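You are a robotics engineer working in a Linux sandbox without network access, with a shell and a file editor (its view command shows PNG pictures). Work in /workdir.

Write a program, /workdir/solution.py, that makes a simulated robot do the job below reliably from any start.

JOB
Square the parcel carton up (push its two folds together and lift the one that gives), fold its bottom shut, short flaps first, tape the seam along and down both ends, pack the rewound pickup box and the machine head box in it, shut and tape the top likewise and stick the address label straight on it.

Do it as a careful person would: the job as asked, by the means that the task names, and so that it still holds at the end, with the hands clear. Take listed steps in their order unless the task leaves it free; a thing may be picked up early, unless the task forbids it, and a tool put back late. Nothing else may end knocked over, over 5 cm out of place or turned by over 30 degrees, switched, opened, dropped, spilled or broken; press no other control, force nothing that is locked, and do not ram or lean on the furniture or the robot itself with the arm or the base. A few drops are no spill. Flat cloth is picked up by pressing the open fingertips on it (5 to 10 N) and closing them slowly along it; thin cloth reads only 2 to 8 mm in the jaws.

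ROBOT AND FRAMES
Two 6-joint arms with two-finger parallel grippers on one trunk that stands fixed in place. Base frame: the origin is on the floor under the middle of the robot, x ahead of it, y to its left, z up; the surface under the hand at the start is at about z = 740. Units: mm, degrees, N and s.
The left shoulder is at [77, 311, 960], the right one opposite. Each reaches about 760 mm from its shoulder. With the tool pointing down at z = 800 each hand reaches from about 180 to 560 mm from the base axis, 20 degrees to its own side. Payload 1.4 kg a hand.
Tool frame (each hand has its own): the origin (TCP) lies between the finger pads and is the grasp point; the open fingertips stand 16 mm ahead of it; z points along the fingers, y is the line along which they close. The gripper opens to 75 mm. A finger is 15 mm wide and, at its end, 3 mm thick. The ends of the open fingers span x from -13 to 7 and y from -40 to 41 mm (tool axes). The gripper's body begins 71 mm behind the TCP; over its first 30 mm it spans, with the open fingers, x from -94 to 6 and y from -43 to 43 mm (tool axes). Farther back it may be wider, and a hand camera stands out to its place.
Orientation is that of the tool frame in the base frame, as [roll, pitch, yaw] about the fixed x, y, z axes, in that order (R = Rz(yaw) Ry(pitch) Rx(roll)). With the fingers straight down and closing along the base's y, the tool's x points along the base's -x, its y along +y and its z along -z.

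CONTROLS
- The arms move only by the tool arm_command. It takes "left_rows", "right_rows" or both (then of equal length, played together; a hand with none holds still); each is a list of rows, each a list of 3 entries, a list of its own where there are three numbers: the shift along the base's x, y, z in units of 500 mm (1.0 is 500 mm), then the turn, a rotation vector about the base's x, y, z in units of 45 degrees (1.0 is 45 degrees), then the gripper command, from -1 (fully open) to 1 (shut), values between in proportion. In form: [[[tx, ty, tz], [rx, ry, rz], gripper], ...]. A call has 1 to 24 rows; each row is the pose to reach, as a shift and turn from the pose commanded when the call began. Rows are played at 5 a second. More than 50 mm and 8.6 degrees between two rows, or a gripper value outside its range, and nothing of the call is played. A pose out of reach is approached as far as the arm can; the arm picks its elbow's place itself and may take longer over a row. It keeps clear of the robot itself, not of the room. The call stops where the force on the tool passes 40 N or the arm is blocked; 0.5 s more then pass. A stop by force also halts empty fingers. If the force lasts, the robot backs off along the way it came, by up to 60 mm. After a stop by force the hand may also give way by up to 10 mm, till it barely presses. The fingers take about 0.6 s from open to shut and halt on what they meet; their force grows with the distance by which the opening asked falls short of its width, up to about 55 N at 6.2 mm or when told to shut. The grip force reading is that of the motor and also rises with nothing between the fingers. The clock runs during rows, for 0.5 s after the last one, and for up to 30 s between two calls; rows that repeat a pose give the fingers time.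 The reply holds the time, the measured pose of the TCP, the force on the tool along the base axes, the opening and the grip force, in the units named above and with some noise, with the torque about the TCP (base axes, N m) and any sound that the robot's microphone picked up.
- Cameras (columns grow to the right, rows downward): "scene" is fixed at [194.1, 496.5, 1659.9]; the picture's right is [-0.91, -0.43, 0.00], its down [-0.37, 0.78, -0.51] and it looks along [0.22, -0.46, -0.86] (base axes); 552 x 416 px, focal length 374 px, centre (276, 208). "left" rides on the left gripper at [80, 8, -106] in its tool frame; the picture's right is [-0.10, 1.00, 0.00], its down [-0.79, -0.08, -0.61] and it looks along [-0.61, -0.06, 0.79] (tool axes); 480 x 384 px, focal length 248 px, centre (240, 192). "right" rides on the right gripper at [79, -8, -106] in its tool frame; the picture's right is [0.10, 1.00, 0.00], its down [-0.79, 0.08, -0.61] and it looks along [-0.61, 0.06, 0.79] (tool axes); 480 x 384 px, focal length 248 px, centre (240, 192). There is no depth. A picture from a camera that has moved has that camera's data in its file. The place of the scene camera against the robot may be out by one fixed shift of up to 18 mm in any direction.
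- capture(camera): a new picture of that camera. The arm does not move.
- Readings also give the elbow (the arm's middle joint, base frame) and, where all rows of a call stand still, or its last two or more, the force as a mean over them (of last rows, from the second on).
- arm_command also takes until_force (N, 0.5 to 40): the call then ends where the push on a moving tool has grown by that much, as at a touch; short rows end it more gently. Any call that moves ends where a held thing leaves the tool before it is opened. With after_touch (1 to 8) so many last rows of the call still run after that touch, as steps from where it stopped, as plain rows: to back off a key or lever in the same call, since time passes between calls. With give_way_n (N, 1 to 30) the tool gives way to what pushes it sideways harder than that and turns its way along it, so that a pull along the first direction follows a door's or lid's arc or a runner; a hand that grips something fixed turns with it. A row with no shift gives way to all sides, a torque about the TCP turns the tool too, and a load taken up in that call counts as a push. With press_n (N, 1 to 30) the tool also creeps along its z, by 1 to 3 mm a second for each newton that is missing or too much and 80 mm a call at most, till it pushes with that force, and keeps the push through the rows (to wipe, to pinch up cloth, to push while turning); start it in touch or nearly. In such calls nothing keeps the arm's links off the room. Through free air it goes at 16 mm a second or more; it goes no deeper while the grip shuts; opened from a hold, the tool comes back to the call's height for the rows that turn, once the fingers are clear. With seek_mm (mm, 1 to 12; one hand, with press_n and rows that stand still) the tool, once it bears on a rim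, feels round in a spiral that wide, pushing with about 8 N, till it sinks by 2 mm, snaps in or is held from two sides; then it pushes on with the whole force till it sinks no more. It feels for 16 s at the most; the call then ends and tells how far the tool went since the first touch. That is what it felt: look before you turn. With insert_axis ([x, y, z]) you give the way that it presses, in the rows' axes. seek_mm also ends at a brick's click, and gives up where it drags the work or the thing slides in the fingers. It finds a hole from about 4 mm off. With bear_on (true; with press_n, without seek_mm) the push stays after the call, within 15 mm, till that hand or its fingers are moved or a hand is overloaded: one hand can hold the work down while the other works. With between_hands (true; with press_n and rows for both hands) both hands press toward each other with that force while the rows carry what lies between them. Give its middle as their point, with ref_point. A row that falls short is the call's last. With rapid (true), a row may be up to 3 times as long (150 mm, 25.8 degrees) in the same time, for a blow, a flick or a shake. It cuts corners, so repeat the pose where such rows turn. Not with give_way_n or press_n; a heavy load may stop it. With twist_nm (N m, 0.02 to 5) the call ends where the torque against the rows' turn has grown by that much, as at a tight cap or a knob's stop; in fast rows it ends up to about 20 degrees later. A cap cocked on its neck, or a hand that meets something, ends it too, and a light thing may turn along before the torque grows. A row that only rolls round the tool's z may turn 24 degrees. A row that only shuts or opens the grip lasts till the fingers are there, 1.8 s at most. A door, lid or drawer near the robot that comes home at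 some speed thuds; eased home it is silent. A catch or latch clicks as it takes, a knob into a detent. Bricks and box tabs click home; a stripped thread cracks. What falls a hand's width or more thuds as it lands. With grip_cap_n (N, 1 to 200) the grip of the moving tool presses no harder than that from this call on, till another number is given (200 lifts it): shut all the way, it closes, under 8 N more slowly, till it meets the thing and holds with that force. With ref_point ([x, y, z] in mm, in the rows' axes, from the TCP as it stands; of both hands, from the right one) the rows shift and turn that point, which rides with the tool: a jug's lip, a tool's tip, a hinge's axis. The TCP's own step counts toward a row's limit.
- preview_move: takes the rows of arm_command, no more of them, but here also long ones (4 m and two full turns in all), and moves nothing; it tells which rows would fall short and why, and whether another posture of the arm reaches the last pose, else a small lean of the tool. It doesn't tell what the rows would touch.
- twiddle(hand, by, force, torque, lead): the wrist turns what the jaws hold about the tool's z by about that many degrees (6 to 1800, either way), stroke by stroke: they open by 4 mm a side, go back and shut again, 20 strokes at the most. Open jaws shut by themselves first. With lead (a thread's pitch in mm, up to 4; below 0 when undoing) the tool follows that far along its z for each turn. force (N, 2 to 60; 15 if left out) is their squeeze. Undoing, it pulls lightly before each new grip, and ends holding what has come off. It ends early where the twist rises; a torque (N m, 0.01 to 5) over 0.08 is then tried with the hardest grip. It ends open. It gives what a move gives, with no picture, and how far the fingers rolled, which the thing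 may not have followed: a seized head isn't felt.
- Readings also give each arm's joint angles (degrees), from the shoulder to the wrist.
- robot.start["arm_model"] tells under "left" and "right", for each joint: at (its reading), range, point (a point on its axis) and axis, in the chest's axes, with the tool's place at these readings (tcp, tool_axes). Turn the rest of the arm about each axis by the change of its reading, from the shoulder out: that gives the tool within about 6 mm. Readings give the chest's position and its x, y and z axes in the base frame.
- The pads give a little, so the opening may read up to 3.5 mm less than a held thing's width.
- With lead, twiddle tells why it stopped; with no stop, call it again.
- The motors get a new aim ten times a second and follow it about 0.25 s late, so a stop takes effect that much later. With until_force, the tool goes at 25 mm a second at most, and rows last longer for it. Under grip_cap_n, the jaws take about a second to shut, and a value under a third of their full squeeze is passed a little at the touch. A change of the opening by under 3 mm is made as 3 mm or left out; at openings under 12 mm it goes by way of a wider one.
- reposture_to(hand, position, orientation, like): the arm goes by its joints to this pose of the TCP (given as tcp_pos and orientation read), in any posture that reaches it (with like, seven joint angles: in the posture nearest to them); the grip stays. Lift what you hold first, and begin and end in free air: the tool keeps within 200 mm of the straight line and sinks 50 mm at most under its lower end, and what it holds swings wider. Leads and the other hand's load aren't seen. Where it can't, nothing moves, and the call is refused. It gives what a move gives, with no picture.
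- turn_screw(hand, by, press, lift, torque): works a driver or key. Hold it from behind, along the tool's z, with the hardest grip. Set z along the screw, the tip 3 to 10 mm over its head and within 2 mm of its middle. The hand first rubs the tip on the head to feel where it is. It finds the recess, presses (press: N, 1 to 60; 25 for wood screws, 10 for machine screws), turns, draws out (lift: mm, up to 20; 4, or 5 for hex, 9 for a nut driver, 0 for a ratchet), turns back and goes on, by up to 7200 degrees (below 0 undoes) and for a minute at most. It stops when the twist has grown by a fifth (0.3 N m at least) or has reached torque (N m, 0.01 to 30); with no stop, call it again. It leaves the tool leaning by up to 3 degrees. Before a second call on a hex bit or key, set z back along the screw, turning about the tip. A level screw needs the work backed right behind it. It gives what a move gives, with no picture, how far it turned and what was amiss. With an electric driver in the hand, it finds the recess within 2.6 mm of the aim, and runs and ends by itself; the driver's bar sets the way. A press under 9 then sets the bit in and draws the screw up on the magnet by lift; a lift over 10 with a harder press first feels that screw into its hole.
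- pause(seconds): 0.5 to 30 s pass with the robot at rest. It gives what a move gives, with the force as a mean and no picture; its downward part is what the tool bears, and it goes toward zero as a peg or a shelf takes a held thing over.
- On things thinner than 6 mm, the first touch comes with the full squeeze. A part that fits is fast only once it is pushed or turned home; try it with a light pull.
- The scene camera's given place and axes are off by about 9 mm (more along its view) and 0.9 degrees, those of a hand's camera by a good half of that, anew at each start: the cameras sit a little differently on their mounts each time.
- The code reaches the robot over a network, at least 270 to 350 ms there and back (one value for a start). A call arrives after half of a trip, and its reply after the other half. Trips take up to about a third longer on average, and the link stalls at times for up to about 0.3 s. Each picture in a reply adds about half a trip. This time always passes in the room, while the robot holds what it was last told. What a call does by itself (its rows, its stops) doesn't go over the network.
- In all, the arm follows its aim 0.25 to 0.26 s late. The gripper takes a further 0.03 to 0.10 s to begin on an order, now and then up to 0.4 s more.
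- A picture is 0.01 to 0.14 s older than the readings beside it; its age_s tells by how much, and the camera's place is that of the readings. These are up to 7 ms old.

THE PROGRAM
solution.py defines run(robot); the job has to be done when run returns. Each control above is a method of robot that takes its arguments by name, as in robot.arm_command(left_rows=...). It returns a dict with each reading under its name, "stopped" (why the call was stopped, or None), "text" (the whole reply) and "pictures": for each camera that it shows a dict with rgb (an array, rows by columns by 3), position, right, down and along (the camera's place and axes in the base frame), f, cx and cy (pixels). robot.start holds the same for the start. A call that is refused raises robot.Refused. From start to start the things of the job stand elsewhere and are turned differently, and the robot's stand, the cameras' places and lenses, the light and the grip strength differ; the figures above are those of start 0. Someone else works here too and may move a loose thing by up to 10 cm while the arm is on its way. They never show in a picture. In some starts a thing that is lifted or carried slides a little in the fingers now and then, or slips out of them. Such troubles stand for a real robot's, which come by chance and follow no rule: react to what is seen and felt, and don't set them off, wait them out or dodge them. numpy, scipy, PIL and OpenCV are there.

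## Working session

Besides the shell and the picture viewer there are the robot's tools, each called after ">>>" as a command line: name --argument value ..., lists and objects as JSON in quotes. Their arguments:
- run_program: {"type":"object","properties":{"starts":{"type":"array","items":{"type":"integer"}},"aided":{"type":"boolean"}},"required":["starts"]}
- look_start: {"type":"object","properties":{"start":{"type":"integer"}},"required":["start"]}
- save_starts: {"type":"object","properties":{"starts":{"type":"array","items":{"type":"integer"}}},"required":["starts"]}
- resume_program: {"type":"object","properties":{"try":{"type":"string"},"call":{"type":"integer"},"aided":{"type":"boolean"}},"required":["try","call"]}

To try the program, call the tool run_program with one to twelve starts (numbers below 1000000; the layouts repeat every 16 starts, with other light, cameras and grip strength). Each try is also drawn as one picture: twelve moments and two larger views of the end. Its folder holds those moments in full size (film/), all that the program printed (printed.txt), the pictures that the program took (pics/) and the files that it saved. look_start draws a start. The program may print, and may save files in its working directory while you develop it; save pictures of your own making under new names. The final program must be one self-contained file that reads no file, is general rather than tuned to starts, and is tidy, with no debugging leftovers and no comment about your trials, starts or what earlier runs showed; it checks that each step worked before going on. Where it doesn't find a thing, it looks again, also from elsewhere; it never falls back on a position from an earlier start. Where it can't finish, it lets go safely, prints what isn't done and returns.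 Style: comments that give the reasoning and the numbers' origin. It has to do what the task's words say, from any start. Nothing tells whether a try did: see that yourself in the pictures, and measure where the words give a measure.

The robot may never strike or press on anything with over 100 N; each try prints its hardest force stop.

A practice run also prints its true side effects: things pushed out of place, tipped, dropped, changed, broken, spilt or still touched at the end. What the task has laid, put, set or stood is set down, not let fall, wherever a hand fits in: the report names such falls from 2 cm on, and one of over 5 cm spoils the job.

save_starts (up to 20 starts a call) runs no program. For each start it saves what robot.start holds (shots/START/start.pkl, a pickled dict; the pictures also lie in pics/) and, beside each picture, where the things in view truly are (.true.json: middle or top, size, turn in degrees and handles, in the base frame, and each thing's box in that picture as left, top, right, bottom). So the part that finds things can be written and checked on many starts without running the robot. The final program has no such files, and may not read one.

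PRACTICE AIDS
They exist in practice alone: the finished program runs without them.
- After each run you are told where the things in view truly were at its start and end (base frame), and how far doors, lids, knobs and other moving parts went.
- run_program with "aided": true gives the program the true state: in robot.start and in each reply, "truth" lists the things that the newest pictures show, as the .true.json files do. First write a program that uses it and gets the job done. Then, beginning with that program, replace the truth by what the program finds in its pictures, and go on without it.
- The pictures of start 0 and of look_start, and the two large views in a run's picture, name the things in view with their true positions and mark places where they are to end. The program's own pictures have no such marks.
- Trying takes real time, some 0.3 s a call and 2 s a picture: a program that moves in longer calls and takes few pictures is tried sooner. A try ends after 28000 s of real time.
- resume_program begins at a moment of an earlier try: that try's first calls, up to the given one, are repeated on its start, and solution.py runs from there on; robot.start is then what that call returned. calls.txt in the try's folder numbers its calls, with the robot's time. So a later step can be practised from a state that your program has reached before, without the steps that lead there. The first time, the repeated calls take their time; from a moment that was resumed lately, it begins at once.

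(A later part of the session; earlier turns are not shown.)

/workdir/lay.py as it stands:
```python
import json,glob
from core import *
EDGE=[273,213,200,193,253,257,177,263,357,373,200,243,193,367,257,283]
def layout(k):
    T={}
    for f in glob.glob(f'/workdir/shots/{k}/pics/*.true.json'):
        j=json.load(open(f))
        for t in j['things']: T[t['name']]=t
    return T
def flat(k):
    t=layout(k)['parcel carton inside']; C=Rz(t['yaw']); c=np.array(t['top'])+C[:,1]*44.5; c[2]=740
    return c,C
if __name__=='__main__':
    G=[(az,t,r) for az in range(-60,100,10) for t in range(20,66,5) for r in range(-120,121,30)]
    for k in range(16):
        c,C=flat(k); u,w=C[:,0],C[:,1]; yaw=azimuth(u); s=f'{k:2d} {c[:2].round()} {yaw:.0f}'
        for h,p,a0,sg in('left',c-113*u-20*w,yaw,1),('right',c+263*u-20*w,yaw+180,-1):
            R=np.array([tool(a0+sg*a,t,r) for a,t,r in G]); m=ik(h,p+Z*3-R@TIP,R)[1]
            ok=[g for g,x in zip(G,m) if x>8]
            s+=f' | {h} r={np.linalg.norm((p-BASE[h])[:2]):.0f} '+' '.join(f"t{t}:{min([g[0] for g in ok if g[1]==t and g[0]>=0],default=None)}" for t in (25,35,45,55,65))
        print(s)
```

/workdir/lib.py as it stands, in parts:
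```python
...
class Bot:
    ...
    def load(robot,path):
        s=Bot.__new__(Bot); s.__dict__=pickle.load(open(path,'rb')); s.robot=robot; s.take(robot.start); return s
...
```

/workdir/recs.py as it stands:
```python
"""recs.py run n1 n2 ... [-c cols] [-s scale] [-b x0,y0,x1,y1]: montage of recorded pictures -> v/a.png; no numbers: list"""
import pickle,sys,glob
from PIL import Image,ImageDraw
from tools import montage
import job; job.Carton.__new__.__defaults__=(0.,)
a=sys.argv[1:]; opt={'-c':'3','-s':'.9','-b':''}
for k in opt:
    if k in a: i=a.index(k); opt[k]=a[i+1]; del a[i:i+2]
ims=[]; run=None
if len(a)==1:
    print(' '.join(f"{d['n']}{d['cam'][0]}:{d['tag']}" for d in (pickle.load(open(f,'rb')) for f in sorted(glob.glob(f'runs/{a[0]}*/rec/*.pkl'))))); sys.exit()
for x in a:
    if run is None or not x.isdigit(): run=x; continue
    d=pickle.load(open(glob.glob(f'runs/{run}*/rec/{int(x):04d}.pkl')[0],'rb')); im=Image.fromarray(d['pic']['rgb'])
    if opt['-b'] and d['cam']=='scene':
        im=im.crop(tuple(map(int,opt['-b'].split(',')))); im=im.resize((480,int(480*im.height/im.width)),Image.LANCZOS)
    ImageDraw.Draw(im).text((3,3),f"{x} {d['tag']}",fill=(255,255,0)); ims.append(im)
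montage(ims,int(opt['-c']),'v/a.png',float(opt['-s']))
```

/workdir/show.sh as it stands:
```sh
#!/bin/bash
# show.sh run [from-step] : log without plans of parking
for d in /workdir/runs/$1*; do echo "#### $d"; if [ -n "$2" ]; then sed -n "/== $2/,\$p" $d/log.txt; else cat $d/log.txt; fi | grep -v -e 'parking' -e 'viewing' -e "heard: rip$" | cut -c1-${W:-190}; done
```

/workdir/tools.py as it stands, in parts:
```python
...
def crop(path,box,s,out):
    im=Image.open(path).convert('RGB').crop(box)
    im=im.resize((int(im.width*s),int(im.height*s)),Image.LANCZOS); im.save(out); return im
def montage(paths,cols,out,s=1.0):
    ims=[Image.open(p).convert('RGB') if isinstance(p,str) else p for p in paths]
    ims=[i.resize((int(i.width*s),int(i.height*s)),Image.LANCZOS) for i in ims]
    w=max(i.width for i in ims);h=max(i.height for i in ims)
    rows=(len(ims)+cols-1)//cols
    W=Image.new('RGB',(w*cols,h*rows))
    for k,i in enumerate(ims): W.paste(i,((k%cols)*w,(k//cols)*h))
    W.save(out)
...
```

```bash
cd /workdir; python3 - <<'E'
import pickle,glob,job
from job import *
np.set_printoptions(precision=0,suppress=True)
for run,ns in (('0',(14,15)),('5',(241,242,243,245,247,258)),('7',(220,221,222,224,227,236)),('2',(396,399))):
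    for f in sorted(glob.glob(f'runs/089_start{run}/rec/*.pkl')):
        n=int(f[-8:-4])
        if n not in ns: continue
        d=pickle.load(open(f,'rb')); g=[t for t in d['truth'] if t['name']=='red tape gun']
        print(run,n,d['tag'][:12],d['pose']['right'][0],d['opening']['right'],[{k:v for k,v in t.items() if k in('centre','yaw','tilt','handles')} for t in g])
E
tail -n +222 runs/089_start7/calls.txt | head -6;  tail -n +244 runs/089_start5/calls.txt | head -4; tail -3 runs/089_start0/calls.txt; python3 recs.py 089_start0 10 15 089_start5 238 242 089_start7 217 221 -c 3 -s .8
```

```text
0 14 gun taken [ 460. -547.  799.] 21.8 [{'centre': [528.0, -531.0, 799.0], 'yaw': 1.0, 'tilt': 0, 'handles': [[435.0, -549.0, 800.0]]}]
0 15 gun taken [ 460. -547.  799.] 21.8 [{'centre': [528.0, -531.0, 799.0], 'yaw': 1.0, 'tilt': 0, 'handles': [[435.0, -549.0, 800.0]]}]
5 241 gun taken [ 405. -660.  800.] 21.8 [{'centre': [447.0, -622.0, 798.0], 'yaw': 18.0, 'tilt': 4, 'handles': [[364.0, -667.0, 797.0]]}]
5 242 gun taken [ 405. -660.  800.] 21.8 [{'centre': [448.0, -622.0, 799.0], 'yaw': 18.0, 'tilt': 4, 'handles': [[364.0, -667.0, 798.0]]}]
5 243 confirm cart [ 405. -660.  800.] 21.8 [{'centre': [448.0, -622.0, 799.0], 'yaw': 18.0, 'tilt': 4, 'handles': [[364.0, -667.0, 798.0]]}]
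5 245 confirm cart [ 405. -660.  800.] 21.8 [{'centre': [448.0, -622.0, 799.0], 'yaw': 18.0, 'tilt': 4, 'handles': [[364.0, -667.0, 798.0]]}]
5 258 align [ 463. -259. 1100.] 0.0 []
7 220 gun taken [ 348. -562.  801.] 21.9 [{'centre': [377.0, -516.0, 802.0], 'yaw': 44.0, 'tilt': 1, 'handles': [[322.0, -593.0, 801.0]]}]
7 221 gun taken [ 348. -562.  801.] 21.9 [{'centre': [377.0, -516.0, 802.0], 'yaw': 44.0, 'tilt': 1, 'handles': [[322.0, -593.0, 802.0]]}]
7 222 confirm cart [ 348. -562.  801.] 21.9 [{'centre': [377.0, -516.0, 802.0], 'yaw': 44.0, 'tilt': 1, 'handles': [[322.0, -593.0, 802.0]]}]
7 224 confirm cart [ 348. -562.  801.] 21.9 [{'centre': [378.0, -516.0, 802.0], 'yaw': 44.0, 'tilt': 1, 'handles': [[322.0, -593.0, 802.0]]}]
7 236 align [ 475. -268. 1097.] 0.0 []
2 396 gun taken [ 360. -618.  800.] 21.8 [{'centre': [407.0, -590.0, 798.0], 'yaw': 10.0, 'tilt': 3, 'handles': [[318.0, -623.0, 797.0]]}]
2 399 confirm cart [ 360. -618.  800.] 21.8 [{'centre': [407.0, -590.0, 798.0], 'yaw': 10.0, 'tilt': 3, 'handles': [[318.0, -623.0, 797.0]]}]
222 417.9 s capture
223 418.4 s capture
224 419.0 s capture
225 426.4 s arm_command
226 427.8 s arm_command
227 428.8 s reposture_to
244 439.0 s capture
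245 439.5 s capture
246 443.8 s arm_command
247 444.9 s reposture_to
15 23.6 s capture
16 26.8 s arm_command
17 27.9 s reposture_toTraceback (most recent call last):
  File "/workdir/recs.py", line 14, in <module>
    d=pickle.load(open(glob.glob(f'runs/{run}*/rec/{int(x):04d}.pkl')[0],'rb')); im=Image.fromarray(d['pic']['rgb'])
                       ~~~~~~~~~~~~~~~~~~~~~~~~~~~~~~~~~~~~~~~~~~~~~~^^^
IndexError: list index out of range
```

View /workdir/v/a.png

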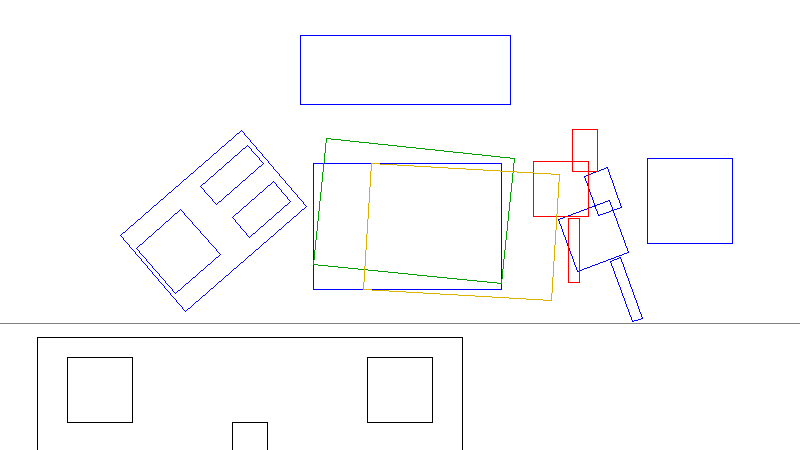

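```bash
cd /workdir; python3 - <<'E'
from PIL import Image
from tools import montage
import glob
ims=[Image.open(sorted(glob.glob(f'runs/089_start{k}/film/*.png'))[i]) for k,i in((0,-3),(0,-1),(5,-2),(7,-2))]
print(ims[0].size); montage(ims,2,'v/a.png',1)
E
```

```text
(640, 400)
```

View /workdir/v/a.png

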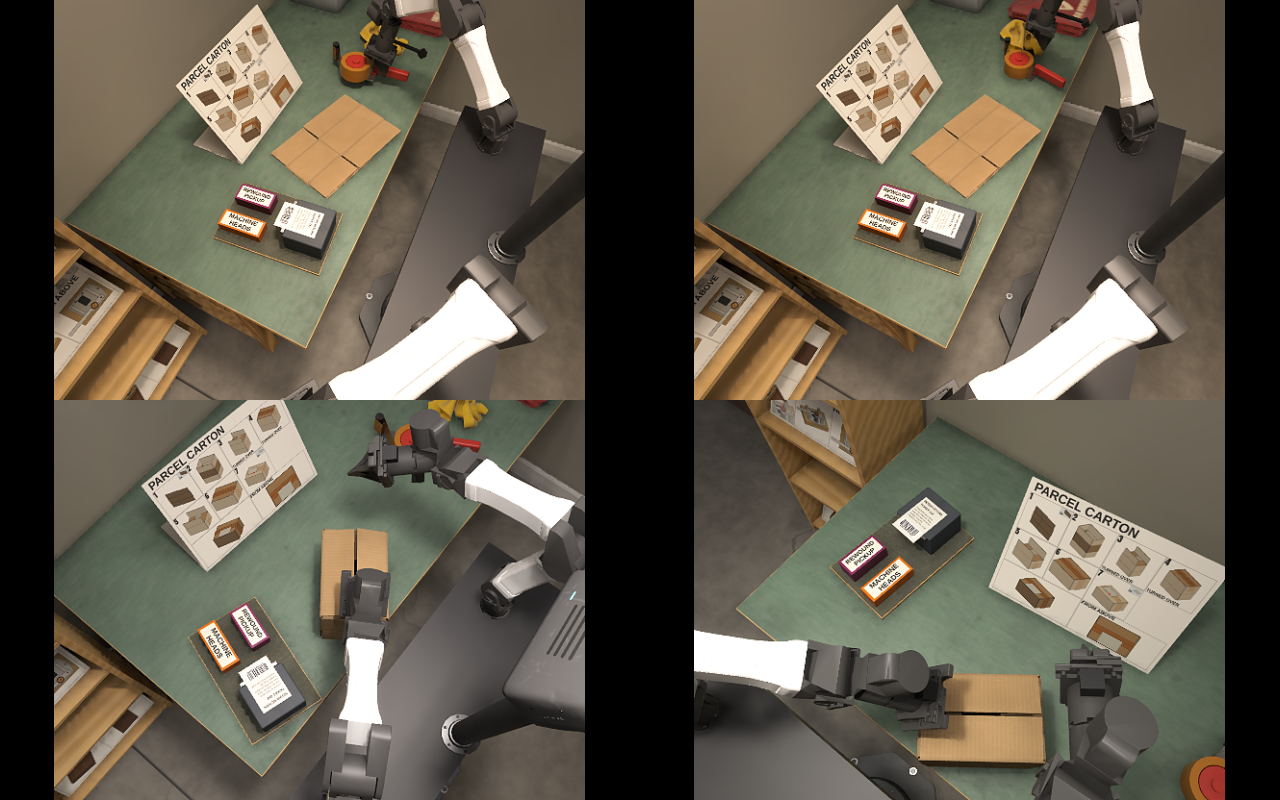

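```bash
cd /workdir; python3 - <<'E'
from PIL import Image
from tools import montage
import glob
ims=[Image.open(sorted(glob.glob(f'runs/089_start{k}/film/*.png'))[i]).crop((54,0,586,400)) for k,i in((14,-1),(4,-1),(10,-1),(12,-1),(2,-1),(1,-1))]
montage(ims,3,'v/a.png',.95)
E
f(){ grep -v -e landing -e '^ *File' -e '^ *[~^]' -e '^ *self' -e '^ *try' -e Traceback| sed 's/[lr]:e[^ ]* [^ ]* [^ ]* [^ ]* [^ ]*o7[45] //' | cut -c1-${1:-160}; }; ./show.sh 089_start4 stand1 | f;  ./show.sh 089_start12 stand1 | f; ./show.sh 089_start10 gun1 | f; ./show.sh 089_start2 gun1 | f
```

```text
#### /workdir/runs/089_start4
== stand1 call 133 t252 real 363
   plan right stand (0, 0, -1, 20, 8) 24
#142 t269 pinched r:e[-1 -3 2]F[2 1 -1]o3 | bB=-14 lW=84 in[432 -93 824] y-96 t3
#144 t275 hanging r:e[11 5 14]F[-1 -0 -3]o3 | bB=-5 lW=83 in[279 -163 923] y-55 t48
#159 t297 dragged r:e[5 4 6]F[-0 -1 -2]o3 | bB=14 fT=3 lW=89 in[356 -111 913] y-53 t90
== find2 call 161 t301 real 420
   found [357 -113 866] az 129 off [-3 7 0] shear 88.2 bB=8 lW=88 in[355 -111 911] y-51 t90
== place1 call 167 t311 real 430
== flare1 call 167 t311 real 430
   plan left flaring (75, -30, 1) 17
    raise Trouble(f'the {hand} hand has missed the flap')
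job.Trouble: the left hand has missed the flap

#### /workdir/runs/089_start12
== stand1 call 105 t201 real 307
   plan right stand (0, -15, -1, 20, 0) 0
  #107 !  right hand out of reach, approached as far as the arm can: row 22 (row 22: the arm would meet the robot's body; short by 5.0 mm and 3.0 degrees)
  #109 !  right hand out of reach, approached as far as the arm can: row 1 (row 1: the arm would meet the robot's body; short by 4.0 mm and 3.0 degrees)
  #111 !  right hand out of reach, approached as far as the arm can: row 1 (row 1: the arm would meet the robot's body; short by 4.0 mm and 3.0 degrees)
    raise Trouble(f'the {hand} hand finds no free way')
job.Trouble: the right hand finds no free way

#### /workdir/runs/089_start10
== gun1 call 321 t604 real 1097
#329 t623 gun put r:e[-1 -0 -5]F[-1 0 2]o60 | bB=90 fB=90 lB=90 lW=90 rB=90 in[360 -127 911] y-53 t90
== find3 call 329 t623 real 1149
   found [360 -127 866] az 127 off [0 0 0] shear 90.1 bB=90 fB=90 lB=90 lW=90 rB=90 in[360 -127 911] y-53 t90
== swing call 334 t630 real 1161
   plan right swinging (0, 30, 0) 43
== find3b call 339 t647 real 1191
   found [417 -90 866] az 104 off [8 17 0] shear 90.1 bB=90 fB=90 lB=90 lW=90 rB=90 in[417 -90 911] y-76 t90
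== roll call 345 t658 real 1211
   plan left rolling (-10, -90) 66
   plan right rolling (-20, 90) 25
#355 t676 squeezed r:e[-2 3 1]F[-1 7 0]o75 | bB=90 fB=90 lB=90 lW=90 rB=90 in[418 -90 911] y-76 t90
#357 t680 lifted r:e[-1 1 2]F[-2 7 1]o75 | bB=90 fB=90 lB=90 lW=90 rB=90 in[429 -85 907] y-74 t161
#359 t683 carried r:e[2 0 -3]F[-2 6 3]o75 | bB=90 fB=90 lB=90 lW=90 rB=90 in[362 -118 905] y-76 t159
#363 t689 laid r:e[-4 3 8]F[-1 8 -2]o75 | bB=90 fB=90 lB=90 lW=90 rB=90 in[362 -118 905] y-76 t180
== find4 call 364 t693 real 1289
   found [319 -129 818] az 104 off [-97 -20 0] shear 90.1 bB=90 fB=90 lB=90 lW=90 rB=90 in[362 -118 905] y-76 t180
== stand2 call 374 t716 real 1330
   plan right stand (-25, 45, 1, 32, 8) -1
  #379 !  right hand out of reach, approached as far as the arm can: row 5 (row 5: the arm would meet the robot's body; short by 5.0 mm and 6.0 degrees)
  #381 !  right hand out of reach, approached as far as the arm can: row 1 (row 1: the arm would meet the robot's body; short by 3.0 mm and 5.0 degrees)
  #383 !  right hand out of reach, approached as far as the arm can: row 1 (row 1: the arm would meet the robot's body; short by 4.0 mm and 5.0 degrees)
    raise Trouble(f'the {hand} hand finds no free way')
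job.Trouble: the right hand finds no free way

#### /workdir/runs/089_start2
== gun1 call 464 t795 real 1460
#472 t814 gun put r:e[-1 2 -4]F[-1 -0 1]o60 | bB=90 fB=90 lB=90 lW=90 rB=90 in[366 -134 911] y-58 t90
== find3 call 472 t814 real 1501
   found [366 -134 866] az 122 off [0 -1 0] shear 90.1 bB=90 fB=90 lB=90 lW=90 rB=90 in[366 -134 911] y-58 t90
== swing call 478 t824 real 1514
   plan right swinging (0, 30, 0) 47
== find3b call 483 t839 real 1543
   found [351 -125 866] az 119 off [-56 -6 0] shear 90.1 bB=90 fB=90 lB=90 lW=90 rB=90 in[351 -125 911] y-61 t90
== roll call 488 t845 real 1558
   plan left rolling (-10, -90) 27
   plan right rolling (-50, 90) 12
#498 t862 squeezed r:e[-4 1 1]F[-3 6 -0]o75 | bB=90 fB=90 lB=90 lW=90 rB=90 in[350 -123 911] y-62 t90
#500 t866 lifted r:e[-3 -1 -0]F[-3 7 1]o75 | bB=90 fB=90 lB=90 lW=90 rB=90 in[383 -108 944] y-62 t124
#502 t869 carried r:e[-0 1 2]F[-1 8 1]o75 | bB=90 fB=90 lB=90 lW=90 rB=90 in[385 -114 945] y-78 t125
#506 t874 laid r:e[-4 1 5]F[0 9 -2]o75 | bB=90 bT=3 fB=90 lB=90 lW=90 rB=90 in[385 -114 945] y-78 t177
== find4 call 507 t878 real 1633
   found [341 -123 818] az 102 off [-74 -15 0] shear 90.1 bB=90 bT=3 fB=90 lB=90 lW=90 rB=90 in[385 -114 945] y-78 t177
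== stand2 call 515 t894 real 1657
   plan right stand (-25, 45, 1, 44, 16) 6
    raise Trouble(f'the {hand} hand has missed the flap')
job.Trouble: the right hand has missed the flap
```

View /workdir/v/a.png

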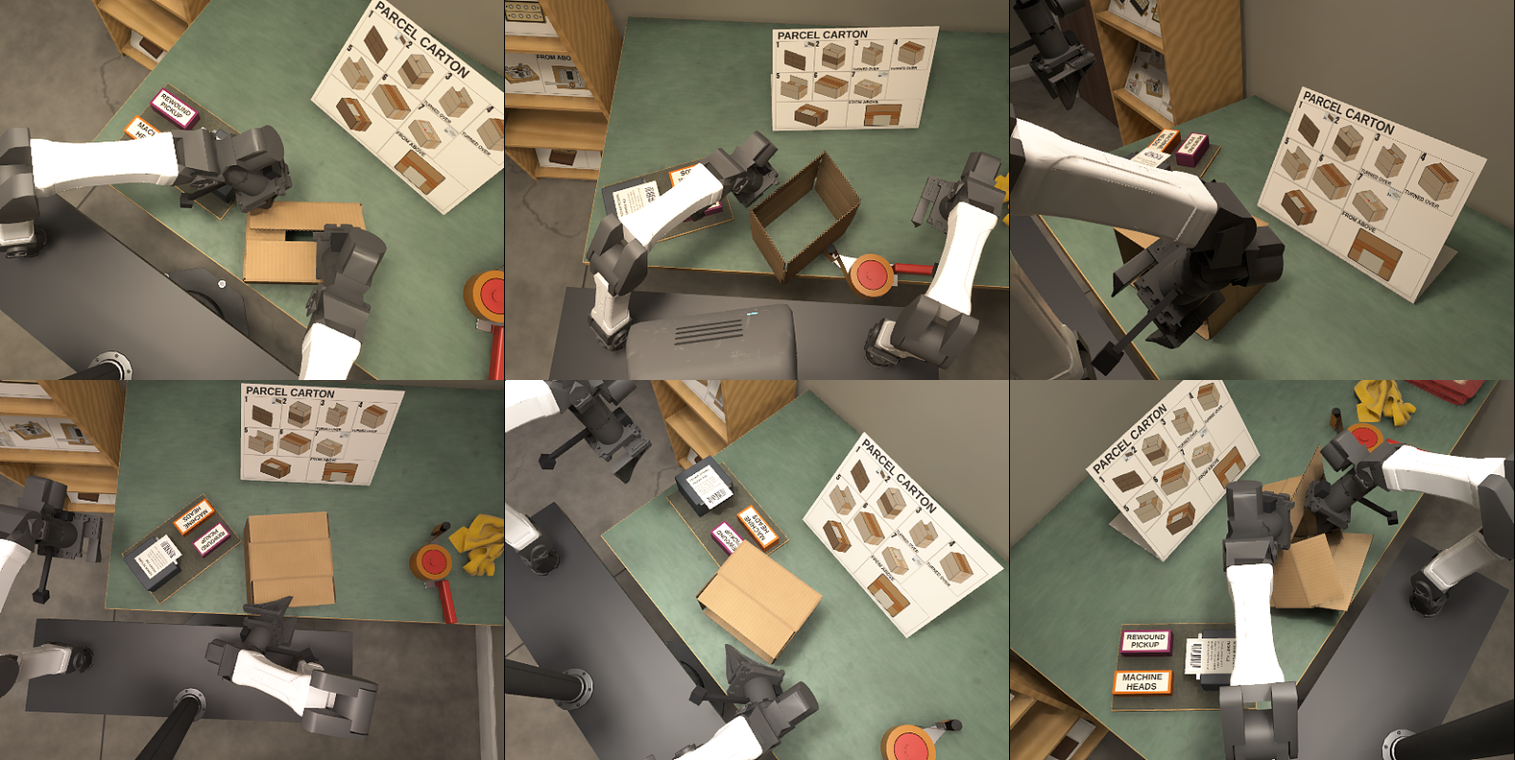

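```bash
cd /workdir; ls; wc -l core.py job.py aided.py
```

```text
__pycache__
aided.py
core.py
dev.py
dry.py
dry.sh
ex.py
gun.py
job.py
kin.py
known
lay.py
lib.py
old
pics
recs.py
runs
scan.py
shots
show.sh
solution.py
sq.py
st.sh
start0
sv.py
t.py
t10.py
t11.py
t12.py
t2.py
t3.py
t4.py
t5.py
t6.py
t7.py
t8.py
t9.py
tab.py
tools.py
v
  431 core.py
 1290 job.py
  144 aided.py
 1865 total
```

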